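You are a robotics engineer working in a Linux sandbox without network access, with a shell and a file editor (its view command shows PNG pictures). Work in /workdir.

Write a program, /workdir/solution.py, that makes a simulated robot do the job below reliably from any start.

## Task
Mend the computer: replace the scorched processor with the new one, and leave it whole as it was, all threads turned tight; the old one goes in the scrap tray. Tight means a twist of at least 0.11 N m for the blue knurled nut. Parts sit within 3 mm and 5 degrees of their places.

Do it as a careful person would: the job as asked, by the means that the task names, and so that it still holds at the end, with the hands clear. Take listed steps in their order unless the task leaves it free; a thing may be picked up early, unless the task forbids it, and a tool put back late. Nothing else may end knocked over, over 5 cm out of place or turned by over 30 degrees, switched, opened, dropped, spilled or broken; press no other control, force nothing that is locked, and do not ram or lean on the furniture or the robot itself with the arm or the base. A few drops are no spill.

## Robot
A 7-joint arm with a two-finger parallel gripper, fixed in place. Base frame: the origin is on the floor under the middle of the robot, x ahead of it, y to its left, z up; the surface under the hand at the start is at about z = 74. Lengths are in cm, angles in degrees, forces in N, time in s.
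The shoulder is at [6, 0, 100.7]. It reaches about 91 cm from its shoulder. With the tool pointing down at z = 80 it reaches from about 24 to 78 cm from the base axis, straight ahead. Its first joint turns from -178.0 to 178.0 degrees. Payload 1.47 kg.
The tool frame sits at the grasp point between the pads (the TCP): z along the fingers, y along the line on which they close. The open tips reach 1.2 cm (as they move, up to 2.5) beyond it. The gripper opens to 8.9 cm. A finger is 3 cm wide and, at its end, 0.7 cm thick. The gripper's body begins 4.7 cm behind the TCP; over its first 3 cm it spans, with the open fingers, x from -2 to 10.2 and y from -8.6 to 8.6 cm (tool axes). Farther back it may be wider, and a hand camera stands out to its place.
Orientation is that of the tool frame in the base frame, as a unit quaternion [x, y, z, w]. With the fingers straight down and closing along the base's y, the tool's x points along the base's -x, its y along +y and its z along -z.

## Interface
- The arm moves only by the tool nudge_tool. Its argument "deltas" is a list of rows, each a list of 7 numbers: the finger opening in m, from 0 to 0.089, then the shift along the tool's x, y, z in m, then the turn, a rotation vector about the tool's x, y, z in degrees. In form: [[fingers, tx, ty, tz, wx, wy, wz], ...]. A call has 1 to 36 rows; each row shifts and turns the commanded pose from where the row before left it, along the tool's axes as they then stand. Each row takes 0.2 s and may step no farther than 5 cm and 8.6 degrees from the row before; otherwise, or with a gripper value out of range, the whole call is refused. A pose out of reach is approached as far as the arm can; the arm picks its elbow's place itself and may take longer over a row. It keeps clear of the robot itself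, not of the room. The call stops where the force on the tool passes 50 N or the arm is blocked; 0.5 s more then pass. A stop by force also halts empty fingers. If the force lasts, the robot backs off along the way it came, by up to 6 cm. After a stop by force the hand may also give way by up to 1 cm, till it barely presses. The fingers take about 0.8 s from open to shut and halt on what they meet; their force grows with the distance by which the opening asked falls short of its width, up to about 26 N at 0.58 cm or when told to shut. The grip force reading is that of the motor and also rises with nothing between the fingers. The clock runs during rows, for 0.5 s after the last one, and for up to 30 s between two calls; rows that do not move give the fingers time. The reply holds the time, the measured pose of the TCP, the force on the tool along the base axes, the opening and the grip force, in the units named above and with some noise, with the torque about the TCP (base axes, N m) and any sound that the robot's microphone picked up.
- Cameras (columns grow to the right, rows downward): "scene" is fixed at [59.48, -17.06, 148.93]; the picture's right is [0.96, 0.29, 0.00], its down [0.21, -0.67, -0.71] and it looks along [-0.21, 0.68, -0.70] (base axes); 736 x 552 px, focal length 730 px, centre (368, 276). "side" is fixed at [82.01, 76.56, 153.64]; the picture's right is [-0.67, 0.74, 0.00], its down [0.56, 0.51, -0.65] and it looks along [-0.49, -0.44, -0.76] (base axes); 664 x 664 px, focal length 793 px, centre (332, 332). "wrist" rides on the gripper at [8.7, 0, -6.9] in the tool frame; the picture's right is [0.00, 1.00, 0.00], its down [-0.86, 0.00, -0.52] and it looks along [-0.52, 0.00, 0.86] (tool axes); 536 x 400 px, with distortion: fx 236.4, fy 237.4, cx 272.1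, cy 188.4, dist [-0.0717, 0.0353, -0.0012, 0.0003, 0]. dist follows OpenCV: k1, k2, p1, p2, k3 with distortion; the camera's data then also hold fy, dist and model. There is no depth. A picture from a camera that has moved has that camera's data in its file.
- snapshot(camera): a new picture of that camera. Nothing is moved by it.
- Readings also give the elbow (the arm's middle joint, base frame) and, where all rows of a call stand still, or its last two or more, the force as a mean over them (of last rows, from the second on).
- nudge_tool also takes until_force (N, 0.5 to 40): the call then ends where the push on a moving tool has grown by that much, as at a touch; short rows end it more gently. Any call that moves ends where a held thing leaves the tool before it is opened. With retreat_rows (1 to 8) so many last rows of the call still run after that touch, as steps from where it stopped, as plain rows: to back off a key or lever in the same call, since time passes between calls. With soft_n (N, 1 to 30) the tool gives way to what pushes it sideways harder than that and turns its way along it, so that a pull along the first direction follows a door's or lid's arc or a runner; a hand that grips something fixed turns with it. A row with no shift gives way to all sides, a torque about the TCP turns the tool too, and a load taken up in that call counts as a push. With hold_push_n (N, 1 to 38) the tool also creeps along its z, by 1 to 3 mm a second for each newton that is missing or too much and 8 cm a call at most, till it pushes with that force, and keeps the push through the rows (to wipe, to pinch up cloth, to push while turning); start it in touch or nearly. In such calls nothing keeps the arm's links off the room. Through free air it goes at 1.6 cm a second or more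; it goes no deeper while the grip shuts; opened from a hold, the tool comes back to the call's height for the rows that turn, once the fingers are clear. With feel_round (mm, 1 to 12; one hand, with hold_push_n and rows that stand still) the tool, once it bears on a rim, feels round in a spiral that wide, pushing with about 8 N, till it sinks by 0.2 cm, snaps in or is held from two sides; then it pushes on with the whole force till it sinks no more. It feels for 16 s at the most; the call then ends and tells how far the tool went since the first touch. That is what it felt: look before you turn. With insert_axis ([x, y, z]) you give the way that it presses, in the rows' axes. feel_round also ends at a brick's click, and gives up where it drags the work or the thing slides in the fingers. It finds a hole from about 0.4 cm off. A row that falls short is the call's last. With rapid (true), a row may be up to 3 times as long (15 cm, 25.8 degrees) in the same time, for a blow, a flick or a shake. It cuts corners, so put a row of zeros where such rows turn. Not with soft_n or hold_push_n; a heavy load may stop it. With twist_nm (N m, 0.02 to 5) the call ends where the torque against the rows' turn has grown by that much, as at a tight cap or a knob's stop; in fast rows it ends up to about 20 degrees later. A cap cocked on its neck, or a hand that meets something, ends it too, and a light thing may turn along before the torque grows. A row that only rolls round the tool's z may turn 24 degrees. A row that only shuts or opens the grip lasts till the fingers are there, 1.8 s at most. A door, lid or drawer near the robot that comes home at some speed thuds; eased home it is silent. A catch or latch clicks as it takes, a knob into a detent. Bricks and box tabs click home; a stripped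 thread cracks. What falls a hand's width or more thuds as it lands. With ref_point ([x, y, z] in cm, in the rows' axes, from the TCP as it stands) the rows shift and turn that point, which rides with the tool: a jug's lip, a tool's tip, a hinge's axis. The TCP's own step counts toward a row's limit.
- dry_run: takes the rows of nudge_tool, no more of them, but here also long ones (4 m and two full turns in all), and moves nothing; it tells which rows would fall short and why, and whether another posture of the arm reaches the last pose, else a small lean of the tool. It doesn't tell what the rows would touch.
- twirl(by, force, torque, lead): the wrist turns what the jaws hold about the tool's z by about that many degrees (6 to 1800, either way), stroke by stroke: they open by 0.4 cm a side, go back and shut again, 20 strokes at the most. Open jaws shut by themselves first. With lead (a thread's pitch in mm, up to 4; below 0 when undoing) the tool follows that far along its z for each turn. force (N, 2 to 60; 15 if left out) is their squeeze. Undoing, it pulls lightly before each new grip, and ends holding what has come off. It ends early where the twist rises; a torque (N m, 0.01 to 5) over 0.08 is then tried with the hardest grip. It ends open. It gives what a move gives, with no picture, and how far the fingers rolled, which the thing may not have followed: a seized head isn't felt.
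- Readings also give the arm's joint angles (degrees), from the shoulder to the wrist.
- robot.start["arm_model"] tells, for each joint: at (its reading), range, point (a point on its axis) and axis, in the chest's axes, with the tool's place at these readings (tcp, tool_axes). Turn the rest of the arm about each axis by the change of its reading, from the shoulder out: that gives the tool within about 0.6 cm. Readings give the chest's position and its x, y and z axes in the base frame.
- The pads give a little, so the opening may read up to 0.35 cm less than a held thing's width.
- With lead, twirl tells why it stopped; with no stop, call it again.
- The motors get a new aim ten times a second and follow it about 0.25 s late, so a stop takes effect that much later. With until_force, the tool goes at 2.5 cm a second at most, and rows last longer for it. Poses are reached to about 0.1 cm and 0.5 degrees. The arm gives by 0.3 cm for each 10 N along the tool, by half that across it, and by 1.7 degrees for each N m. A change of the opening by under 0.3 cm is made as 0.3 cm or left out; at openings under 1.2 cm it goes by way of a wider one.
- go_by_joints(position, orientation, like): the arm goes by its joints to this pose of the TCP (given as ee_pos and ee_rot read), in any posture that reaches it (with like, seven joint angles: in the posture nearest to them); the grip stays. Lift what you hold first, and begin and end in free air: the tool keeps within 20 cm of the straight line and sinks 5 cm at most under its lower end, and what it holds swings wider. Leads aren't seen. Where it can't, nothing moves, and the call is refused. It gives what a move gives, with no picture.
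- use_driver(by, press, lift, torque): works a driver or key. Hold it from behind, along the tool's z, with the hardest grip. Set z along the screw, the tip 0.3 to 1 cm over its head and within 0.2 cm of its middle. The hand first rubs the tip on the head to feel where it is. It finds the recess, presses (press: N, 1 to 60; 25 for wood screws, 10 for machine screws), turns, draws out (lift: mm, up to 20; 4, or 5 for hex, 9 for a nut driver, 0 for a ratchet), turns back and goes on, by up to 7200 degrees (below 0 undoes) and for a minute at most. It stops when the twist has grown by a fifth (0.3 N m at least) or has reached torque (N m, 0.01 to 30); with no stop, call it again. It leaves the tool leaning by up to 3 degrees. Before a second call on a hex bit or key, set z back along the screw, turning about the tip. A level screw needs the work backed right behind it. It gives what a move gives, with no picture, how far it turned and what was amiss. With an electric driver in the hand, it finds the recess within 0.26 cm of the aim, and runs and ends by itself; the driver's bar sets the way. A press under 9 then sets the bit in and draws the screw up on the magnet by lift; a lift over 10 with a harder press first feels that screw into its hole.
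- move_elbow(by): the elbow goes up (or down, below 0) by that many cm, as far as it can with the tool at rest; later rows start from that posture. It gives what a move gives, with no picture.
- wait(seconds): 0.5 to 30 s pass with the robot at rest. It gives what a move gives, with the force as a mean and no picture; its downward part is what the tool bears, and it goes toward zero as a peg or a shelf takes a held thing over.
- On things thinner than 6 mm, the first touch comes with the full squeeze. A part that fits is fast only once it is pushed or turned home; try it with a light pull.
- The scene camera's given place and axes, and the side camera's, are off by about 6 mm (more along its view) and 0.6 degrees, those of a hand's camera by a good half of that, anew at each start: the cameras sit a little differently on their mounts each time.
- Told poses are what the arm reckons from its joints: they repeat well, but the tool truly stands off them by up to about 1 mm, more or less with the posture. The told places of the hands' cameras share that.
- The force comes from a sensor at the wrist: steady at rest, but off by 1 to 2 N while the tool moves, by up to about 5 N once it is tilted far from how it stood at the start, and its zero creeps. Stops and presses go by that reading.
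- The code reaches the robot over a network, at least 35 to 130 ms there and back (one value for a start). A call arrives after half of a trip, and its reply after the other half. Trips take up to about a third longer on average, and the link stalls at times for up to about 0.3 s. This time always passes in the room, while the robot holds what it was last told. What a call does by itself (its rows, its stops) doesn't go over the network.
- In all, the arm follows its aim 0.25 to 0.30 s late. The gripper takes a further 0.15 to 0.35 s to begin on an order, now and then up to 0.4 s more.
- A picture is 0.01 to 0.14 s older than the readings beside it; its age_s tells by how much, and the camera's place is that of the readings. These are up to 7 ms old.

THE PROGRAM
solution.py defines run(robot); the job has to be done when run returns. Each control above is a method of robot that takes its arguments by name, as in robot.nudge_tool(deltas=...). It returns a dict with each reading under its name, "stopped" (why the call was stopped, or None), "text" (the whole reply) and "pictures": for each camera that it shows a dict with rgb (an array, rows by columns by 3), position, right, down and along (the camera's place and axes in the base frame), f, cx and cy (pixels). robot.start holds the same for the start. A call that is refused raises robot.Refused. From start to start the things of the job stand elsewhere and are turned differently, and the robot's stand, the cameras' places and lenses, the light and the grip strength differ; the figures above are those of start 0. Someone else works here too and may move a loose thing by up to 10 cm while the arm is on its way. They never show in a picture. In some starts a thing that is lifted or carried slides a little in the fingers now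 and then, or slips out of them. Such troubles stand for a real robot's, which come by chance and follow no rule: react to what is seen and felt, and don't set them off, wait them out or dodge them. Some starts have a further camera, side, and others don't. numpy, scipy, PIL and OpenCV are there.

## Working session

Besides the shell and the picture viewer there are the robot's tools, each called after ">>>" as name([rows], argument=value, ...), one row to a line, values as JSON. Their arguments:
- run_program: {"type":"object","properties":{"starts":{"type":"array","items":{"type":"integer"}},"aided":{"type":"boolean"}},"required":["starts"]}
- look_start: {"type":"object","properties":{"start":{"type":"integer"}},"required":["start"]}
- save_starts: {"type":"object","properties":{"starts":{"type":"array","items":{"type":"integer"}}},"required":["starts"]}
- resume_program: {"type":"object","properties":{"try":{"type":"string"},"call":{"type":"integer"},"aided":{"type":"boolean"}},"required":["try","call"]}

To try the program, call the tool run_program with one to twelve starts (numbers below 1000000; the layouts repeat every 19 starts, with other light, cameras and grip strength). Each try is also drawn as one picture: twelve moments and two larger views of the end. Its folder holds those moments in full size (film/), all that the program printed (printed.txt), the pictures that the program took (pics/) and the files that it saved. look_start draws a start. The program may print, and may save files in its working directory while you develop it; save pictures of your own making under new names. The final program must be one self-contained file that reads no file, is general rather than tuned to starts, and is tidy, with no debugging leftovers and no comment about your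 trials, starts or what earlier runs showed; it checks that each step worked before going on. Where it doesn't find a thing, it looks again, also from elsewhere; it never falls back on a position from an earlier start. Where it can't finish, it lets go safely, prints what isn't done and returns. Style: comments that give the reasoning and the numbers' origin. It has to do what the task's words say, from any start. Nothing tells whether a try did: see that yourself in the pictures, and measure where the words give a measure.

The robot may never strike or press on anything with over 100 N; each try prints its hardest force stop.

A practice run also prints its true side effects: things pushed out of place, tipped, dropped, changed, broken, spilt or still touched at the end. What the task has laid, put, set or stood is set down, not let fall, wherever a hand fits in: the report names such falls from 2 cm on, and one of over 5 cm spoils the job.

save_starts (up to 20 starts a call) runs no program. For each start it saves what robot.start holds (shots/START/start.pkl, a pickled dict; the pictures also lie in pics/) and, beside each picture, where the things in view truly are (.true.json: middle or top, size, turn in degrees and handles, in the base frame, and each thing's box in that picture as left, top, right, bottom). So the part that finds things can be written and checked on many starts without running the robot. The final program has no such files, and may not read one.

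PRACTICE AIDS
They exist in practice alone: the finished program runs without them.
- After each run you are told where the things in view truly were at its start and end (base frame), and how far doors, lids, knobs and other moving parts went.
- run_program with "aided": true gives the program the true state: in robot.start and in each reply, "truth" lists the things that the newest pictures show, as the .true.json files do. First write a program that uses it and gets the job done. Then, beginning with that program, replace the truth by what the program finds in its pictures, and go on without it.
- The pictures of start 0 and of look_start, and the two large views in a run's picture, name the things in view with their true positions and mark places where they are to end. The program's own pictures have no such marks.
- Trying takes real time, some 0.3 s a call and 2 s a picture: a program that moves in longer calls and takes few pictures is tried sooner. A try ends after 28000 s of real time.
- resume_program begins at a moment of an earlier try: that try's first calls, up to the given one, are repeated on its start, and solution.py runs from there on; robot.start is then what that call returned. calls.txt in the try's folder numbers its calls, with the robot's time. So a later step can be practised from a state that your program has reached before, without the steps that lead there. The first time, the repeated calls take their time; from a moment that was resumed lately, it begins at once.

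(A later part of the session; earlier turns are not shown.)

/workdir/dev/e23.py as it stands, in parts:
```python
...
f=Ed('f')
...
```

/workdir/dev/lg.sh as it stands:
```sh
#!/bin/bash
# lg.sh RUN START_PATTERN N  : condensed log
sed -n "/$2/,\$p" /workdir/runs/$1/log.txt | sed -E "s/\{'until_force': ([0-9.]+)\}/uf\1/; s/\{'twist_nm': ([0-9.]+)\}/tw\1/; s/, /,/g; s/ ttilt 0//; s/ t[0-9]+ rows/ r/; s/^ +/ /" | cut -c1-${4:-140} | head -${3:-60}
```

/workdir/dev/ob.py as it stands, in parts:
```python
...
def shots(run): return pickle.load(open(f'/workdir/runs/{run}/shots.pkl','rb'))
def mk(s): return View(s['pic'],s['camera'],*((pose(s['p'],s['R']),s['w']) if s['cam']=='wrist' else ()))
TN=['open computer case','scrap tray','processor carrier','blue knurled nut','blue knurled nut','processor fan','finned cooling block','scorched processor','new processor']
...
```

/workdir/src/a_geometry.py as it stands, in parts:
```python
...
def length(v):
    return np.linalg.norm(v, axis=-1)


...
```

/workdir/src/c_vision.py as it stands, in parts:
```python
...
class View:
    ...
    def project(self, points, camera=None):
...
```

>>> run_program(starts=[3,7,8,10,13,16,17,0], aided=true)

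```text
start 3: the program ran to its end; ended at 1832 s after 1024 calls; force stops 0; side effects: none; picture: runs/023_start3/film.png
truly, at the start (base frame, cm): new processor middle [15.3, 55.7, 76.1], turned -28.0 degrees; finned cooling block middle [30.1, 44.2, 78.7], turned -45.0 degrees; processor fan middle [30.1, 44.2, 81.3], turned -45.0 degrees; blue knurled nut middle [26.8, 47.4, 83.0], turned -45.0 degrees; blue knurled nut middle [33.3, 40.9, 83.0], turned -45.0 degrees; scrap tray top [46.2, 28.9, 74.4], turned -29.0 degrees; scrap tray middle [46.2, 28.9, 75.2], turned -29.0 degrees; open computer case middle [30.1, 44.2, 78.6], turned -45.0 degrees; computer leaflet middle [53.0, 64.3, 87.3], turned -61.0 degrees
truly, at the end (base frame, cm): new processor middle [30.1, 44.2, 76.8], turned -45.0 degrees; finned cooling block middle [30.1, 44.1, 78.7], turned -46.0 degrees; processor fan middle [30.1, 44.2, 81.3], turned -45.0 degrees; blue knurled nut middle [26.8, 47.4, 83.0], turned -86.0 degrees; blue knurled nut middle [33.3, 40.9, 83.0], turned 0.0 degrees; scorched processor middle [45.2, 30.0, 74.7], turned -87.0 degrees; scrap tray top [46.2, 28.9, 74.4], turned -29.0 degrees; open computer case middle [30.1, 44.1, 78.6], turned -45.0 degrees; processor carrier middle [15.3, 55.7, 74.9], turned -28.0 degrees; scrap tray middle [46.2, 28.9, 75.2], turned -29.0 degrees; computer leaflet middle [53.0, 64.3, 87.3], turned -61.0 degrees
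<drop blue nut #112 z80> #112 Mishap: it slipped out of the fingers.
<drop cooling block #245 z86> #245 Mishap: it slipped out of the fingers.
<drop scorched processor #444 z81> #444 Mishap: it slipped out of the fingers.
Done: the new processor is in, and both nuts are tight.
calls 1024 time 1832.2

start 7: the program ran to its end; ended at 1613 s after 902 calls; force stops 0; side effects: none; picture: runs/023_start7/film.png
truly, at the start (base frame, cm): new processor middle [30.2, 61.8, 76.1], turned -44.0 degrees; finned cooling block middle [33.6, 40.7, 78.7], turned -45.0 degrees; processor fan middle [33.6, 40.7, 81.3], turned -45.0 degrees; blue knurled nut middle [30.3, 43.9, 83.0], turned -45.0 degrees; blue knurled nut middle [36.8, 37.4, 83.0], turned -45.0 degrees; scrap tray top [44.6, 21.4, 74.4], turned -85.0 degrees; open computer case middle [33.6, 40.7, 78.6], turned -45.0 degrees; scrap tray middle [44.6, 21.4, 75.2], turned -85.0 degrees; processor carrier middle [30.2, 61.8, 74.9], turned -44.0 degrees; computer leaflet middle [55.4, 61.3, 87.3], turned -41.0 degrees
truly, at the end (base frame, cm): new processor middle [33.6, 40.6, 76.8], turned -44.0 degrees; finned cooling block middle [33.7, 40.6, 78.7], turned -45.0 degrees; processor fan middle [33.6, 40.7, 81.3], turned -45.0 degrees; blue knurled nut middle [30.3, 43.9, 83.0], turned -17.0 degrees; blue knurled nut middle [36.8, 37.4, 83.0], turned -123.0 degrees; scorched processor middle [44.5, 21.6, 74.7], turned -15.0 degrees; scrap tray top [44.6, 21.4, 74.4], turned -85.0 degrees; open computer case middle [33.6, 40.6, 78.6], turned -45.0 degrees; processor carrier middle [30.2, 61.9, 74.9], turned -44.0 degrees; scrap tray middle [44.6, 21.4, 75.2], turned -85.0 degrees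; computer leaflet middle [55.4, 61.3, 87.3], turned -41.0 degrees
<drop blue nut #107 z80> #107 Mishap: it slipped out of the fingers.
#135 Mishap: the blue nut is not where it was.
#163 Mishap: the blue nut is not where it was.
<drop fan #317 z83> #317 Mishap: it slipped out of the fingers.
<drop fan #355 z83> #355 Mishap: it slipped out of the fingers.
#543 Mishap: the fan is not where it was.
Done: the new processor is in, and both nuts are tight.
calls 902 time 1612.4

start 8: the program ran to its end; ended at 1600 s after 892 calls; force stops 0; side effects: none; picture: runs/023_start8/film.png
truly, at the start (base frame, cm): new processor middle [16.6, 63.5, 76.1], turned -62.0 degrees; finned cooling block middle [30.1, 44.2, 78.7], turned -45.0 degrees; processor fan middle [30.1, 44.2, 81.3], turned -45.0 degrees; blue knurled nut middle [26.8, 47.4, 83.0], turned -45.0 degrees; blue knurled nut middle [33.3, 40.9, 83.0], turned -45.0 degrees; scrap tray top [48.6, 35.2, 74.4], turned -68.0 degrees; open computer case middle [30.1, 44.2, 78.6], turned -45.0 degrees; scrap tray middle [48.6, 35.2, 75.2], turned -68.0 degrees; computer leaflet middle [52.9, 58.9, 87.3], turned -49.0 degrees
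truly, at the end (base frame, cm): new processor middle [16.6, 63.5, 76.1], turned -62.0 degrees; finned cooling block middle [25.2, 27.7, 75.7], turned -45.0 degrees; processor fan middle [12.5, 40.3, 74.9], turned -45.0 degrees; blue knurled nut middle [15.6, 33.3, 74.7], turned -177.0 degrees; blue knurled nut middle [19.1, 28.7, 74.7], turned -169.0 degrees; scorched processor middle [38.2, 44.0, 77.6], turned 54.0 degrees; scrap tray top [48.6, 35.2, 74.4], turned -68.0 degrees; scrap tray middle [48.6, 35.2, 75.2], turned -68.0 degrees; computer leaflet middle [52.9, 58.9, 87.3], turned -49.0 degrees; open computer case middle [30.0, 44.2, 78.6], turned -45.0 degrees
<drop blue nut #193 z86> #193 Mishap: it slipped out of the fingers.
<drop scorched processor #322 z84> #322 Mishap: it slipped out of the fingers.
#440 Mishap: the scorched processor was not found.
#548 Mishap: the scorched processor was not found.
#665 Mishap: the scorched processor could not be gripped where it lay.
#791 Mishap: the scorched processor was not found.
#890 Mishap: the scorched processor was not found.
Not done: put the scorched processor in the scrap tray; fit the new processor; fit the cooling block; fit the fan; fit the blue nut; fit the blue nut; tighten the nuts.
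calls 892 time 1599.5

start 10: the program ran to its end; ended at 1563 s after 876 calls; force stops 0; side effects: none; picture: runs/023_start10/film.png
truly, at the start (base frame, cm): new processor middle [40.0, 62.4, 76.1], turned -72.0 degrees; finned cooling block middle [51.3, 44.2, 78.7], turned -45.0 degrees; processor fan middle [51.3, 44.2, 81.3], turned -45.0 degrees; blue knurled nut middle [48.0, 47.4, 83.0], turned -45.0 degrees; blue knurled nut middle [54.5, 40.9, 83.0], turned -45.0 degrees; scrap tray top [60.8, 25.6, 74.4], turned -41.0 degrees; scrap tray middle [60.8, 25.6, 75.2], turned -41.0 degrees
truly, at the end (base frame, cm): new processor middle [51.2, 44.1, 76.8], turned -45.0 degrees; finned cooling block middle [51.2, 44.2, 78.7], turned -45.0 degrees; processor fan middle [51.2, 44.0, 81.3], turned -45.0 degrees; blue knurled nut middle [48.0, 47.4, 83.0], turned -154.0 degrees; blue knurled nut middle [54.5, 40.9, 83.0], turned 2.0 degrees; scorched processor middle [60.9, 25.7, 74.7], turned -105.0 degrees; scrap tray top [60.9, 25.6, 74.4], turned -41.0 degrees; open computer case middle [51.2, 44.1, 78.6], turned -45.0 degrees; computer leaflet middle [74.6, 60.9, 87.3], turned -34.0 degrees; scrap tray middle [60.9, 25.6, 75.2], turned -41.0 degrees; processor carrier middle [40.0, 62.4, 74.9], turned -72.0 degrees
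<drop blue nut #112 z82> #112 Mishap: it slipped out of the fingers.
<drop new processor #339 z80> #339 Mishap: it slipped out of the fingers.
<drop new processor #378 z80> #378 Mishap: it slipped out of the fingers.
#445 Mishap: the cooling block is not where it was.
Done: the new processor is in, and both nuts are tight.
calls 876 time 1562.8

start 13: the program ran to its end; ended at 1338 s after 772 calls; force stops 0; side effects: none; picture: runs/023_start13/film.png
truly, at the start (base frame, cm): new processor middle [28.2, 62.9, 76.1], turned -58.0 degrees; finned cooling block middle [44.2, 44.2, 78.7], turned -45.0 degrees; processor fan middle [44.2, 44.2, 81.3], turned -45.0 degrees; blue knurled nut middle [40.9, 47.4, 83.0], turned -45.0 degrees; blue knurled nut middle [47.4, 40.9, 83.0], turned -45.0 degrees; scrap tray top [69.2, 36.0, 74.4], turned -38.0 degrees
truly, at the end (base frame, cm): new processor middle [44.2, 44.2, 76.8], turned -45.0 degrees; finned cooling block middle [44.2, 44.3, 78.7], turned -45.0 degrees; processor fan middle [44.2, 44.2, 81.3], turned -45.0 degrees; blue knurled nut middle [40.9, 47.4, 83.0], turned -19.0 degrees; blue knurled nut middle [47.4, 40.9, 83.0], turned -123.0 degrees; scorched processor middle [65.9, 38.1, 74.7], turned -129.0 degrees; scrap tray top [69.2, 36.1, 74.4], turned -38.0 degrees; open computer case middle [44.2, 44.2, 78.6], turned -45.0 degrees; computer leaflet middle [53.7, 68.1, 87.3], turned -44.0 degrees; processor carrier middle [28.2, 62.9, 74.9], turned -58.0 degrees; scrap tray middle [69.2, 36.1, 75.2], turned -38.0 degrees
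<drop scorched processor #263 z80> #263 Mishap: it slipped out of the fingers.
<drop blue nut #407 z80> #407 Mishap: it slipped out of the fingers.
<drop blue nut #453 z78> #453 Mishap: it slipped out of the fingers.
Done: the new processor is in, and both nuts are tight.
calls 772 time 1338.0

start 16: the program ran to its end; ended at 1566 s after 882 calls; force stops 0; side effects: none; picture: runs/023_start16/film.png
truly, at the start (base frame, cm): new processor middle [44.3, 14.0, 76.1], turned -91.0 degrees; finned cooling block middle [47.5, -5.0, 78.7], turned -90.0 degrees; processor fan middle [47.5, -5.0, 81.3], turned -90.0 degrees; blue knurled nut middle [47.5, -0.4, 83.0], turned -90.0 degrees; blue knurled nut middle [47.5, -9.6, 83.0], turned -90.0 degrees; scrap tray top [52.2, -23.7, 74.4], turned -85.0 degrees; open computer case middle [47.5, -5.0, 78.6], turned -90.0 degrees; computer leaflet middle [76.7, -7.9, 87.3], turned -100.0 degrees; scrap tray middle [52.2, -23.7, 75.2], turned -85.0 degrees; processor carrier middle [44.3, 14.0, 74.9], turned -91.0 degrees
truly, at the end (base frame, cm): new processor middle [47.5, -5.0, 76.8], turned -90.0 degrees; finned cooling block middle [47.5, -5.0, 78.7], turned -90.0 degrees; processor fan middle [47.5, -5.0, 81.3], turned -90.0 degrees; blue knurled nut middle [47.5, -0.4, 83.0], turned 158.0 degrees; blue knurled nut middle [47.5, -9.6, 83.0], turned -49.0 degrees; scorched processor middle [52.2, -23.6, 74.7], turned -150.0 degrees; scrap tray top [52.2, -23.7, 74.4], turned -85.0 degrees; open computer case middle [47.5, -5.0, 78.6], turned -90.0 degrees; scrap tray middle [52.2, -23.7, 75.2], turned -85.0 degrees; processor carrier middle [44.3, 14.0, 74.9], turned -91.0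 degrees; computer leaflet middle [76.7, -7.9, 87.3], turned -100.0 degrees
<drop cooling block #230 z83> #230 Mishap: it slipped out of the fingers.
<drop new processor #333 z80> #333 Mishap: it slipped out of the fingers.
<drop cooling block #451 z82> #451 Mishap: it slipped out of the fingers.
Done: the new processor is in, and both nuts are tight.
calls 882 time 1566.4

start 17: the program ran to its end; ended at 1499 s after 867 calls; force stops 0; side effects: none; picture: runs/023_start17/film.png
truly, at the start (base frame, cm): new processor middle [25.2, 67.4, 76.1], turned -36.0 degrees; finned cooling block middle [40.7, 47.7, 78.7], turned -45.0 degrees; processor fan middle [40.7, 47.7, 81.3], turned -45.0 degrees; blue knurled nut middle [37.4, 51.0, 83.0], turned -45.0 degrees; blue knurled nut middle [43.9, 44.5, 83.0], turned -45.0 degrees; scrap tray top [55.3, 30.0, 74.4], turned -83.0 degrees; scrap tray middle [55.3, 30.0, 75.2], turned -83.0 degrees
truly, at the end (base frame, cm): new processor middle [40.6, 47.7, 76.8], turned -45.0 degrees; finned cooling block middle [40.6, 47.7, 78.7], turned -45.0 degrees; processor fan middle [40.7, 47.7, 81.3], turned -45.0 degrees; blue knurled nut middle [37.4, 51.0, 83.0], turned -25.0 degrees; blue knurled nut middle [43.9, 44.4, 83.0], turned -88.0 degrees; scorched processor middle [55.3, 30.2, 74.7], turned -15.0 degrees; scrap tray top [55.3, 30.0, 74.4], turned -83.0 degrees; open computer case middle [40.6, 47.7, 78.6], turned -45.0 degrees; scrap tray middle [55.3, 30.0, 75.2], turned -83.0 degrees; processor carrier middle [25.2, 67.4, 74.9], turned -36.0 degrees; computer leaflet middle [67.0, 68.0, 87.3], turned -52.0 degrees
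<drop blue nut #184 z83> #184 Mishap: it slipped out of the fingers.
<drop cooling block #290 z84> #290 Mishap: it slipped out of the fingers.
<drop new processor #392 z82> #392 Mishap: it slipped out of the fingers.
Done: the new processor is in, and both nuts are tight.
calls 867 time 1498.7

start 0: the program ran to its end; ended at 1567 s after 864 calls; force stops 0; side effects: none; picture: runs/023_start0/film.png
truly, at the start (base frame, cm): new processor middle [29.5, 57.1, 76.1], turned -33.0 degrees; finned cooling block middle [40.7, 40.7, 78.7], turned -45.0 degrees; processor fan middle [40.7, 40.7, 81.3], turned -45.0 degrees; blue knurled nut middle [37.4, 43.9, 83.0], turned -45.0 degrees; blue knurled nut middle [43.9, 37.4, 83.0], turned -45.0 degrees; scrap tray top [61.8, 30.0, 74.4], turned -45.0 degrees; processor carrier middle [29.5, 57.1, 74.9], turned -33.0 degrees
truly, at the end (base frame, cm): new processor middle [40.6, 40.6, 76.8], turned -45.0 degrees; finned cooling block middle [40.6, 40.7, 78.7], turned -45.0 degrees; processor fan middle [40.5, 40.6, 81.3], turned -45.0 degrees; blue knurled nut middle [37.4, 43.9, 83.0], turned -143.0 degrees; blue knurled nut middle [43.9, 37.3, 83.0], turned -144.0 degrees; scorched processor middle [61.6, 29.7, 74.7], turned -106.0 degrees; scrap tray top [61.8, 30.0, 74.4], turned -45.0 degrees; open computer case middle [40.6, 40.6, 78.6], turned -45.0 degrees; processor carrier middle [29.5, 57.1, 74.9], turned -33.0 degrees; computer leaflet middle [63.9, 58.1, 87.3], turned -31.0 degrees; scrap tray middle [61.8, 30.0, 75.2], turned -45.0 degrees
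<drop fan #214 z80> #214 Mishap: it slipped out of the fingers.
<drop scorched processor #277 z78> #277 Mishap: it slipped out of the fingers.
<drop cooling block #354 z81> #357 Mishap: the hand did not get to its place.
#360 #630 Mishap: it slipped out of the fingers.
Done: the new processor is in, and both nuts are tight.
calls 864 time 1567.4
```

```bash
cd /workdir; dev/lg.sh 023_start8 "^DROP scorched" 3000 200 | grep -E "exam|any_hold|^find|!!|shove|^ #" | cut -c1-205 | head -24; echo; dev/lg.sh 023_start7 "^DROP blue" 3000 200 | grep -E "exam|any_hold|^find|!!|shove|fit.*nut" | cut -c1-200 | head -16; echo; dev/lg.sh 023_start0 "^DROP cooling" 14 150
```

```text
!! Dropped in set_down: it slipped out of the fingers #322 p[42.1,42.9,84.0]
find scorched processor #328 t587
 exam[55] scorched processor c0.27 o0.19 s0.19 scores [0.74,0.74,0.64,0.64,0.34,0.3,0.3,0.27] moved [0.2,-0.07,-0.12] [-1.2,-2.8,86.6] z 75.03 tilt 141 err [5.46,-2.73,-2.57] yaw 170.3 ttilt 90
 exam[81] scorched processor c0.12 o0.18 s0.69 scores [1.09,1.09,1.09,1.01,0.7,0.45,0.45,0.21] moved [0.44,0.18,-0.11] [-0.4,-0.5,-92.9] z 72.75 tilt 116 err [8.26,-1.84,-4.85] yaw 77.6 ttilt 90
 exam[87] scorched processor c0.30 o0.06 s0.16 scores [0.55,0.55,0.55,0.55,0.3,0.28,0.21,0.18] moved [-0.01,0.0,-0.0] [-0.0,-0.0,-179.6] z 73.78 tilt 164 err [4.98,-3.51,-3.82] yaw -98.0 ttilt 90
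!! Failed in find: the scorched processor was not found #440 p[43.1,40.5,80.9]
find scorched processor #445 t794
 exam[94] scorched processor c0.31 o0.17 s0.34 scores [0.9,0.9,0.89,0.88,0.38,0.2,0.19,0.14] moved [0.22,-0.09,-0.11] [3.7,-2.2,-94.6] z 74.79 tilt 140 err [5.42,-2.69,-2.81] yaw -9.7 ttilt 90
!! Failed in find: the scorched processor was not found #548 p[47.7,33.7,90.0]
find scorched processor #553 t990
 exam[130] scorched processor c0.31 o0.16 s0.57 scores [1.12,1.08,0.93,0.51,0.44,0.28,0.15,0.14] moved [0.3,-0.01,-0.12] [-6.2,-0.4,0.4] z 74.75 tilt 139 err [5.35,-2.68,-2.85] yaw -96.5 ttilt 90
 exam[156] scorched processor c0.07 o0.59 s0.60 scores [1.55,1.53,1.45,1.44,0.46,0.46,0.46,0.46] moved [0.03,-0.03,0.15] [-5.3,5.5,-88.5] z 74.99 tilt 8 err [-23.36,18.54,-2.61] yaw 64.4 ttilt 90
 any_hold tilt 139 -> None 0.6s
shove scorched processor #665 t1188
!! Failed in pick: the scorched processor could not be gripped where it lay #665 p[47.8,33.7,90.0]
find scorched processor #670 t1200
 exam[189] scorched processor c0.15 o0.10 s0.25 scores [0.55,0.55,0.55,0.55,0.47,0.44,0.33,0.22] moved [0.18,0.02,0.01] [0.7,-0.3,179.2] z 74.68 tilt 171 err [-23.45,-6.4,-2.92] yaw 173.8 ttilt 90
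 exam[198] scorched processor c0.13 o0.64 s0.83 scores [1.92,1.74,1.5,1.2,0.38,0.28,0.28,0.28] moved [0.01,0.09,-0.11] [9.3,9.8,-85.4] z 73.97 tilt 17 err [-23.57,18.3,-3.63] yaw 63.4 ttilt 90
!! Failed in find: the scorched processor was not found #791 p[47.7,33.7,90.0]
find scorched processor #796 t1422
!! Failed in find: the scorched processor was not found #890 p[47.8,33.6,90.1]

!! Dropped in set_down: it slipped out of the fingers #107 p[25.2,38.7,80.5]
find blue nut #113 t211
 exam[21] blue nut c0.37 o0.59 s0.75 scores [2.01,2.01,2.01,2.01,1.49,1.49,1.49,1.49] moved [0.02,0.02,-0.01] [-0.1,-2.2,86.9] z 76.29 tilt 2 err [0.04,0.04,-0.01] yaw -13.3
 any_hold tilt 0 -> w2.56 rest tilt 0 z 0.75 lean up 0 down 0 tip [0.0,0.71,-0.37] 1.1s
 fit[22] nut c0.51 o0.45 s0.37 moved [0.02,-0.06,0.0] [0.0,0.0,0.0] err [0.01,-0.01,0.09] yaw -3.9
!! Failed in pick: the blue nut is not where it was #135 p[25.7,39.3,82.9]
find blue nut #141 t256
 exam[29] blue nut c0.34 o0.57 s0.70 scores [1.9,1.9,1.9,1.9,1.36,1.36,1.36,1.36] moved [0.04,0.01,-0.05] [2.0,0.9,-179.5] z 76.30 tilt 2 err [0.02,0.05,-0.0] yaw 77.3
 any_hold tilt 0 -> w2.56 rest tilt 0 z 0.75 lean up 0 down 0 tip [0.0,0.8,-0.48] 1.1s
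 fit[30] nut c-0.19 o0.63 s0.69 moved [0.02,-0.04,0.0] [0.0,0.0,-0.9] err [0.0,0.01,0.09] yaw -4.9
!! Failed in pick: the blue nut is not where it was #163 p[25.8,39.4,82.9]
find blue nut #169 t305
 exam[37] blue nut c0.43 o0.62 s0.79 scores [2.14,2.14,2.14,2.14,1.53,1.53,1.53,1.53] moved [0.0,-0.0,0.01] [1.4,1.2,-175.6] z 76.29 tilt 2 err [0.05,0.04,-0.01] yaw 69.4
 any_hold tilt 0 -> w2.56 rest tilt 0 z 0.75 lean up 0 down 0 tip [0.0,0.84,-0.32] 1.1s
 fit[38] nut c0.51 o0.45 s0.40 moved [0.01,-0.05,0.0] [0.0,0.0,0.1] err [0.01,-0.0,0.09] yaw -3.8
 fit[39] nut c0.17 o0.39 s0.50 moved [-0.0,0.0,-0.11] [-1.4,-0.0,0.0] err [0.01,0.01,-0.12] yaw -4.1

DROP cooling block [37.12,35.76,80.56] 14 22
 #355 r 8 uf6 p[40.25,39.99,86.78] F[0.1,-0.9,-2.6] T0.03 w5.32 g25.3 j7 -71.6 @ 8: touch; the commanded pose now lies on the row's line,as far along 
 #356 r 3 uf6 p[40.66,40.71,87.63] F[0.7,0.0,-1.8] T-0.02 w5.32 g25.5 j7 -71.9 @ 3: touch; the commanded pose now lies on the row's line,as far along 
 #357 r 4 uf6 p[40.7,40.62,87.63] F[1.0,-0.5,-0.4] T0.01 w5.32 g25.5 j7 -72.3 @ 4: touch; the commanded pose now lies on the row's line,as far along a
!! Failed in insert: the hand did not get to its place #357 p[40.7,40.6,87.6]
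free_hand  #357 t686
set_down cooling block #357 t686
 #358 r 22 uf6 p[40.57,40.47,87.67] F[0.6,-0.4,-1.9] T0.01 w5.32 g25.1 j7 -72.5 @ 2: touch; the commanded pose now lies on the row's line,as far along
 #359 r 21 uf6 p[36.57,23.11,78.91] F[0.0,-0.6,-2.5] T0.0 w5.32 g24.8 j7 -93.2 @ 21: touch; the commanded pose now lies on the row's line,as far along
 #360 r 7 uf6 p[36.79,23.19,78.94] F[0.4,-0.4,-2.5] T0.0 w5.32 g24.9 j7 -92.2 @ 7: touch; the commanded pose now lies on the row's line,as far along a
!! Failed in set_down: the hand did not get to its place #360 p[36.8,23.2,78.9]
 #361 r 34 uf2.5 p[36.77,23.19,78.96] F[0.3,-0.4,-2.3] T0.01 w5.32 g25.0 j7 -92.3 @ 2: touch; the commanded pose now lies on the row's line,as far alo
overview  #364 t708
 fit[55] case c0.45 o0.80 s0.96 moved [-0.03,0.08,0.0] [0.0,0.0,-0.1] err [0.02,-0.03] yaw -0.2
```

```bash
cd /workdir/dev && cat > v2.py <<'E'
from ob import *
# v2.py run thing_index i1 i2 ... : crops round the thing's true place
S=shots(sys.argv[1]); k=int(sys.argv[2]); ims=[]
for i in map(int,sys.argv[3:]):
    s=S[i]; v=mk(s); c=[t for t in s['truth'] if t['name']==TN[k] and 'centre' in t]
    if not c: print(i,'not in truth'); continue
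    t=min(c,key=lambda t:length(np.array(t['centre'])-s['p'])); p=v.project(np.array(t['centre'],float)); r=int(6*236/length(v.place-t['centre']))
    im=cv2.copyMakeBorder(s['pic']['rgb'],200,200,200,200,0); x,y=(p+200).astype(int); ims.append(cv2.resize(im[y-r:y+r,x-r:x+r],(330,330),interpolation=cv2.INTER_CUBIC)); print(i,t['centre'],t['tilt'],t['yaw'])
cv2.imwrite('/workdir/v/a.png',np.hstack(ims)[...,::-1])
E
grep -m3 "exam.*scorched" ../runs/023_start8/log.txt | cut -c1-20
```

```text
  exam[55] scorched 
  exam[81] scorched 
  exam[87] scorched 
```

```bash
cd /workdir/dev && python3 v2.py 023_start8 7 49 50 51 52 && cp ../v/a.png ../v/b.png && python3 v2.py 023_start7 3 20 22 30 39 && python3 -c "
import cv2,numpy as np
a,b=cv2.imread('/workdir/v/b.png'),cv2.imread('/workdir/v/a.png'); w=max(a.shape[1],b.shape[1]); f=lambda x:cv2.copyMakeBorder(x,0,0,0,w-x.shape[1],0); cv2.imwrite('/workdir/v/a.png',np.vstack([f(a),f(b)]))"
```

```text
49 [38.2, 44.0, 77.6] 90 54.0
50 [38.2, 44.0, 77.6] 90 54.0
51 [38.2, 44.0, 77.6] 90 54.0
52 [38.2, 44.0, 77.6] 90 54.0
20 [25.2, 38.7, 76.3] 0 -41.0
22 [25.2, 38.7, 76.3] 0 -41.0
30 [25.2, 38.7, 76.3] 0 -41.0
39 [25.2, 38.7, 76.4] 0 -41.0
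```

View /workdir/v/a.png

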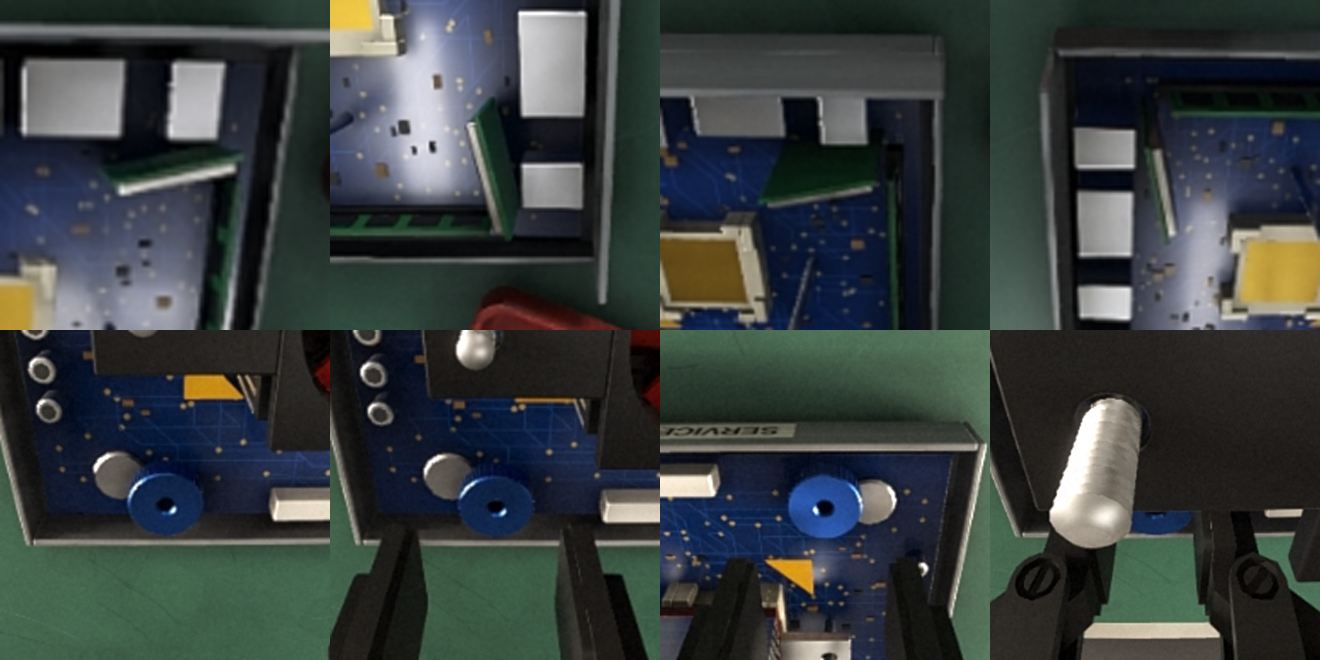

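```bash
cd /workdir && wc -l src/*.py && cat build.sh && cat src/a_geometry.py src/b_models.py
```

```text
  212 src/a_geometry.py
   75 src/b_models.py
  187 src/c_vision.py
  128 src/d_search.py
  251 src/e_arm.py
  219 src/f_parts.py
  280 src/g_bench.py
  354 src/h_job.py
 1706 total
#!/bin/bash
# build.sh            -> the clean program;  build.sh dev [extra.py] -> with logging hooks
cd /workdir; cat src/*.py > solution.py
[ "$1" = dev ] && cat dev/hooks.py >> solution.py
[ -n "$2" ] && cat dev/$2 >> solution.py
python3 -m py_compile solution.py && rm -rf __pycache__
from collections import namedtuple
from contextlib import suppress
from functools import lru_cache
from itertools import islice

import cv2
import numpy as np
from scipy.optimize import least_squares
from scipy.spatial.transform import Rotation, Slerp

UP = np.array([0.0, 0.0, 1.0])


# ---------------------------------------------------------------- poses

def spin(vector):
    """Rotation matrix (or matrices) of a rotation vector in degrees."""
    return Rotation.from_rotvec(np.radians(np.asarray(vector, float))).as_matrix()


def spin_of(matrix):
    return np.degrees(Rotation.from_matrix(matrix).as_rotvec())


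def pose(place=(0, 0, 0), axes=np.eye(3)):
    """4 x 4 pose; stacks of places or axes give a stack of poses."""
    place, axes = np.asarray(place, float), np.asarray(axes, float)
    T = np.zeros(np.broadcast_shapes(place.shape[:-1], axes.shape[:-2]) + (4, 4))
    T[..., :3, :3], T[..., :3, 3], T[..., 3, 3] = axes, place, 1
    return T


def level(x, y, z, yaw=0.0):
    return pose((x, y, z), spin([0, 0, yaw]))


def step(six):
    """Pose of a small shift (cm) and turn (degrees)."""
    return pose(six[..., :3], spin(six[..., 3:]))


def inverse(T):
    return np.linalg.inv(T)


def apply(T, points):
    """Points (n x 3) as moved by one pose or by each of a stack of poses."""
    return np.asarray(points, float) @ np.swapaxes(T[..., :3, :3], -1, -2) + T[..., None, :3, 3]


def raised(T, by):
    return pose((0, 0, by)) @ T


def freedom(T, spread, axes=np.eye(3)):
    """The six steps by which T may be off: spread gives shifts along and turns about the axes."""
    return np.diag(spread) @ np.kron(np.eye(2), axes.T @ T[:3, :3])


def wrap(angle, period=360):
    return (angle + period / 2) % period - period / 2


def yaw_of(T):
    return np.degrees(np.arctan2(T[..., 1, 0], T[..., 0, 0]))


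def tilt_of(T):
    return np.degrees(np.arccos(np.clip(T[..., 2, 2], -1, 1)))


def length(v):
    return np.linalg.norm(v, axis=-1)


def unit(v):
    return v / np.maximum(length(v), 1e-9)[..., None]


def grid(us, vs):
    return np.stack(np.meshgrid(us, vs), -1).reshape(-1, 2)


# ---------------------------------------------------------------- shapes

class Prism:
    """A convex outline (anticlockwise) drawn out from z0 to z1.

    colours names the colour of the top, the sides and the underside, or of all
    three. sharp tells which of its edges show well in a picture: 'all', 'top' or 'none'.
    """

    def __init__(self, outline, z0, z1, colours, sharp='all'):
        self.outline, self.z0, self.z1 = np.asarray(outline, float), z0, z1
        self.colours = colours.split() * (3 if ' ' not in colours else 1)
        self.sharp = sharp
        n = len(self.outline)
        self.low, self.high = np.c_[self.outline, [z0] * n], np.c_[self.outline, [z1] * n]
        sides = unit(np.cross(np.roll(self.low, -1, 0) - self.low, UP))
        self.normals = np.vstack([UP, -UP, sides])
        self.offsets = np.r_[z1, -z0, np.sum(sides * self.low, 1)]
        self.middle = (self.low + self.high).mean(0) / 2
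        self.radius = length(self.low - self.middle).max()

    def moved(self, u, z):
        return Prism(self.outline + (u, 0), self.z0 + z, self.z1 + z, ' '.join(self.colours), self.sharp)

    def outside(self, points):
        """How far the points lie outside (below 0: inside)."""
        return (points @ self.normals.T - self.offsets).max(-1)

    def edges(self):
        """Each edge's ends, the normals of its two faces, and whether it is rounded."""
        n = len(self.outline)
        for i in range(n if self.sharp != 'none' else 0):
            j, side = (i + 1) % n, self.normals[2 + i]
            yield self.high[i], self.high[j], UP, side, False
            if self.sharp == 'all':
                yield self.low[i], self.low[j], -UP, side, False
                yield self.low[j], self.high[j], side, self.normals[2 + j], n > 4

    def surface(self, spacing):
        """Points spread over the faces, with their normals, areas and colours."""
        def spread(a, b):
            count = max(1, round(abs(b - a) / spacing))
            return a + (b - a) * (np.arange(count) + 0.5) / count

        lo, hi = self.outline.min(0), self.outline.max(0)
        flat = np.array([(x, y, self.middle[2]) for x in spread(lo[0], hi[0]) for y in spread(lo[1], hi[1])])
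        flat = flat[self.outside(flat) < 0.01]
        area = cv2.contourArea(self.outline.astype(np.float32)) / len(flat)
        for x, y, _ in flat:
            yield (x, y, self.z1), UP, area, self.colours[0]
            yield (x, y, self.z0), -UP, area, self.colours[2]
        if self.z1 - self.z0 > 0.05:
            for a, b, normal in zip(self.outline, np.roll(self.outline, -1, 0), self.normals[2:]):
                side = length(b - a)
                cells = [(*(a + (b - a) * s / side), z) for s in spread(0, side) for z in spread(self.z0, self.z1)]
                for cell in cells:
                    yield cell, normal, side * (self.z1 - self.z0) / len(cells), self.colours[1]

    def shell(self, spacing):
        """Points all over the prism, its edges and corners too."""
        ring = np.vstack([np.linspace(a, b, int(np.ceil(length(b - a) / spacing)), endpoint=False)
                          for a, b in zip(self.outline, np.roll(self.outline, -1, 0))])
        heights = np.linspace(self.z0, self.z1, int(np.ceil((self.z1 - self.z0) / spacing)) + 1)
        return [(x, y, z) for z in heights for x, y in ring] + [at for at, normal, _, _ in self.surface(spacing) if normal[2]]


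def box(u0, u1, v0, v1, z0, z1, colours, sharp='all'):
    (u0, u1), (v0, v1) = sorted((u0, u1)), sorted((v0, v1))
    return Prism([(u0, v0), (u1, v0), (u1, v1), (u0, v1)], z0, z1, colours, sharp)


def disc(u, v, radius, z0, z1, colours, sharp='all'):
    n = 16 if radius > 0.7 else 8
    angles = (np.arange(n) + 0.5) * 2 * np.pi / n
    radius /= np.cos(np.pi / n) ** (2 / 3)  # the chords then lie on the circle on average
    return Prism(np.c_[u + radius * np.cos(angles), v + radius * np.sin(angles)], z0, z1, colours, sharp)


class Shape:
    """A thing made of prisms, with the edges and the coloured skin that a camera can see."""

    def __init__(self, prisms, spacing=None):
        self.prisms = prisms
        self.corners = np.vstack([np.vstack([p.low, p.high]) for p in prisms])
        self.radius = length(self.corners).max()
        if spacing:
            self._cut_edges()
            self._spread_skin(spacing)

    def _cut_edges(self):
        """Edges are cut into pieces of up to 7 mm; pieces within another prism are no edges."""
        pieces = []
        for prism in self.prisms:
            for a, b, first, second, rounded in prism.edges():
                count = int(np.ceil(length(b - a) / 0.7))
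                for k in range(count):
                    middle = a + (b - a) * (k + 0.5) / count
                    if all(other.outside(middle) > (0.005 if other.colours == prism.colours else -0.005)
                           for other in self.prisms if other is not prism):
                        pieces.append((middle, (b - a) / count, first, second, rounded))
        self.edge_at, self.edge_along, self.edge_first, self.edge_second, self.edge_round = map(np.array, zip(*pieces))

    def _spread_skin(self, spacing):
        cells = [cell for prism in self.prisms for cell in prism.surface(spacing)]
        at, normal, area, colour = map(np.array, zip(*cells))
        bare = np.all([p.outside(at + 0.008 * normal) > 0 for p in self.prisms], 0)
        self.skin_at, self.skin_normal, self.skin_area, self.skin_colour = at[bare], normal[bare], area[bare], colour[bare]

    def outside(self, points):
        return np.min([prism.outside(points) for prism in self.prisms], 0)

    def shell(self):
        """Points all over the shape; on small prisms they lie too close for a stud to pass between them."""
        points = np.vstack([prism.shell(0.6 if prism.radius < 6 else 1.5) for prism in self.prisms])
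        return points[self.outside(points) > -0.02]

    def cast(self, origin, rays):
        """Distance along unit rays to the shape (inf for a miss), and the prism that is met."""
        depth, met = np.full(len(rays), np.inf), np.full(len(rays), -1)
        for k, prism in enumerate(self.prisms):
            to = prism.middle - origin
            near = np.flatnonzero(rays @ to >= np.sqrt(to @ to - prism.radius ** 2)
                                  if to @ to > prism.radius ** 2 else np.ones(len(rays)))
            slope = rays[near] @ prism.normals.T
            t = (prism.offsets - prism.normals @ origin) / np.where(slope == 0, 1e-12, slope)
            enter, leave = np.where(slope < 0, t, -np.inf).max(1), np.where(slope >= 0, t, np.inf).min(1)
            hit = (enter < leave) & (enter > 0) & (enter < depth[near])
            depth[near[hit]], met[near[hit]] = enter[hit], k
        return depth, met


# ---------------------------------------------------------------- the things of the job

def fingertip(width):
    """How far the fingertips reach beyond the TCP: they swing on 5.5 cm links, from 1.2 cm when open to 2.5."""
    return np.sqrt(5.5 ** 2 - (3.55 - (8.89 - width) / 2) ** 2) - 3.0


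@lru_cache(None)
def hand_shape(width, margin=0.0):
    """The gripper in the tool frame, with the camera on its bracket."""
    tip, half, m = fingertip(width), width / 2, margin
    prisms = [box(-2.1, 2.1, -5.2, 5.2, -8.0, -4.7 + m, 'any'), box(-3.9, 3.9, -5.2, 5.2, -24.0, -8.0, 'any'),
              box(3.9, 11.0, -1.6, 1.6, -11.0, -6.1, 'any')]
    for s in (-1, 1):
        prisms += [box(-1.55 - m, 1.55 + m, s * (half - m), s * (half + 0.7 + m), tip - 3.9, tip + m, 'any'),
                   box(-1.0 - m, 1.0 + m, s * half, s * (half + 1.3 + m), tip - 4.6, tip - 0.9 + m, 'any'),
                   box(-1.55 - m, 1.55 + m, s * min(half + 0.3, 1.6), s * (half + 2.0 + m), -6.5, tip - 3.9 + m, 'any'),
                   box(-1.0 - m, 1.0 + m, s * half, s * (half + 3.6 + m), -7.5, tip - 5.2 + m, 'any'),
                   box(-1.0 - m, 1.0 + m, s * half, s * (half + 4.2), -10.0, -4.9 + m, 'any')]
    return Shape(prisms)


@lru_cache(None)
def hand_points(width):
    return hand_shape(width).shell()


def case_shape():
    """Origin on the table under the socket; u runs along the studs, v toward the ports."""
    prisms = [box(-10, 10, -9.55, 9.55, 0, 0.3, 'any', 'none'), box(-9.2, 9.2, -8.7, 8.7, 1.44, 1.6, 'board', 'none'),
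              box(-10, 10, -9.55, -9.3, 0, 2.6, 'any', 'none'), box(-10, 10, 9.3, 9.55, 0, 6.0, 'any', 'none'),
              box(8.3, 8.55, -7.7, 5.3, 1.6, 4.0, 'any', 'none'),  # memory
              box(-0.58, 4.58, -8.35, -7.47, 1.6, 2.5, 'grey', 'top'),  # power plug
              disc(-6.21, -6.81, 0.93, 1.6, 1.88, 'grey any any', 'top'),  # coin cell
              Prism([(-3.9, -3.93), (-1.84, -3.93), (-3.9, -1.87)], 1.6, 1.61, 'yellow', 'top'),
              box(-2.5, 2.5, -2, 2, 1.6, 2.44, 'grey', 'none'), box(-1.7, 1.7, -1.7, 1.7, 2.44, 2.45, 'yellow', 'top')]
    prisms += [box(u0, u1, 6.5, 8.67, 1.6, top, 'grey any any', 'top') for u0, u1, top in  # ports
               ((-8.3, -5.3, 4.5), (-3.9, -2.1, 3.9), (-1.3, 0.5, 3.9), (1.22, 4.4, 2.9), (5.8, 7.4, 3.5))]
    prisms += [disc(-8.2, 3.8 - 1.3 * k, 0.4, 1.6, 2.5, 'any', 'top') for k in range(7)]  # capacitors
    for s in (-1, 1):
        prisms += [box(9.72 * s, 10 * s, -9.55, 9.55, 0, 2.6, 'any', 'none'), disc(4.6 * s, 0, 0.25, 1.6, 9.3, 'any', 'none')]
        for t in (-1, 1):  # the socket's corner posts
            prisms += [box(1.3 * s, 2.5 * s, 2.06 * t, 2.5 * t, 1.6, 2.75, 'grey', 'top'),
                       box(2.06 * s, 2.5 * s, 1.3 * t, 2.06 * t, 1.6, 2.75, 'grey', 'top')]
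    return Shape(prisms, 1.0)


def tray_shape():
    """The walls taper toward the foot, so only the rim is a true edge."""
    prisms = [box(-5.9, 5.9, -4.4, 4.4, 0, 0.4, 'red', 'none')]
    for s in (-1, 1):
        prisms += [box(5.9 * s, 6.5 * s, -4.6, 4.6, 0.9, 2.5, 'red', 'top'), box(-6.1, 6.1, 4.4 * s, 5 * s, 0.9, 2.5, 'red', 'top')]
    return Shape(prisms, 1.0)


CASE, TRAY = case_shape(), tray_shape()
CARRIER = Shape([box(-4.25, 4.25, -4.25, 4.25, 0, 0.4, 'pink'), box(-1.4, 1.4, -1.4, 1.4, 0.4, 1.8, 'any', 'none')], 0.8)
NUT = Shape([disc(0, 0, 1.29, -0.2, 0.73, 'nut'), disc(0, 0, 0.7, -0.75, -0.2, 'nut'),
             disc(0, 0, 0.31, -0.76, 0.74, 'any')], 0.4)
FAN = Shape([box(-2.48, 2.48, -2.48, 2.48, -0.9, 0.89, 'dark'), box(-5.48, 5.48, -1.08, 1.08, 0.5, 0.89, 'dark'),
             disc(0, 0, 2.1, 0.89, 0.9, 'blades', 'none')], 0.6)
BLOCK = Shape([box(-2.5, 2.5, -2.5, 2.5, -1.69, 1.72, 'fins any any'), box(-2.49, 2.49, -2.49, 2.49, -1.7, -1.69, 'copper', 'none'),
               box(-5.51, 5.51, -1.09, 1.09, -1.4, -1.15, 'grey')], 0.6)
CHIP = Shape([box(-2, 2, -2, 2, -0.275, -0.2, 'chip', 'top'), box(-1.77, 1.77, -1.77, 1.77, -0.2, 0.15, 'grey any any', 'top'),
              Prism([(-1.76, -1.76), (-0.41, -1.76), (-1.76, -0.41)], 0.15, 0.16, 'yellow', 'top')], 0.4)
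SCORCHED = Shape(CHIP.prisms + [disc(0, 0, 1.35, 0.15, 0.16, 'any', 'none')], 0.4)

# Where the parts' middles sit in the case.
CHIP_SEAT, BLOCK_SEAT, FAN_SEAT = level(0, 0, 2.76), level(0, 0, 4.72), level(0, 0, 7.32)
NUT_SEATS = level(-4.6, 0, 9.0), level(4.6, 0, 9.0)
COMPUTER = Shape(CASE.prisms + [prism.moved(seat[0, 3], seat[2, 3]) for shape, seat in
                                ((BLOCK, BLOCK_SEAT), (FAN, FAN_SEAT), (NUT, NUT_SEATS[0]), (NUT, NUT_SEATS[1]))
                                for prism in shape.prisms], 1.3)
```

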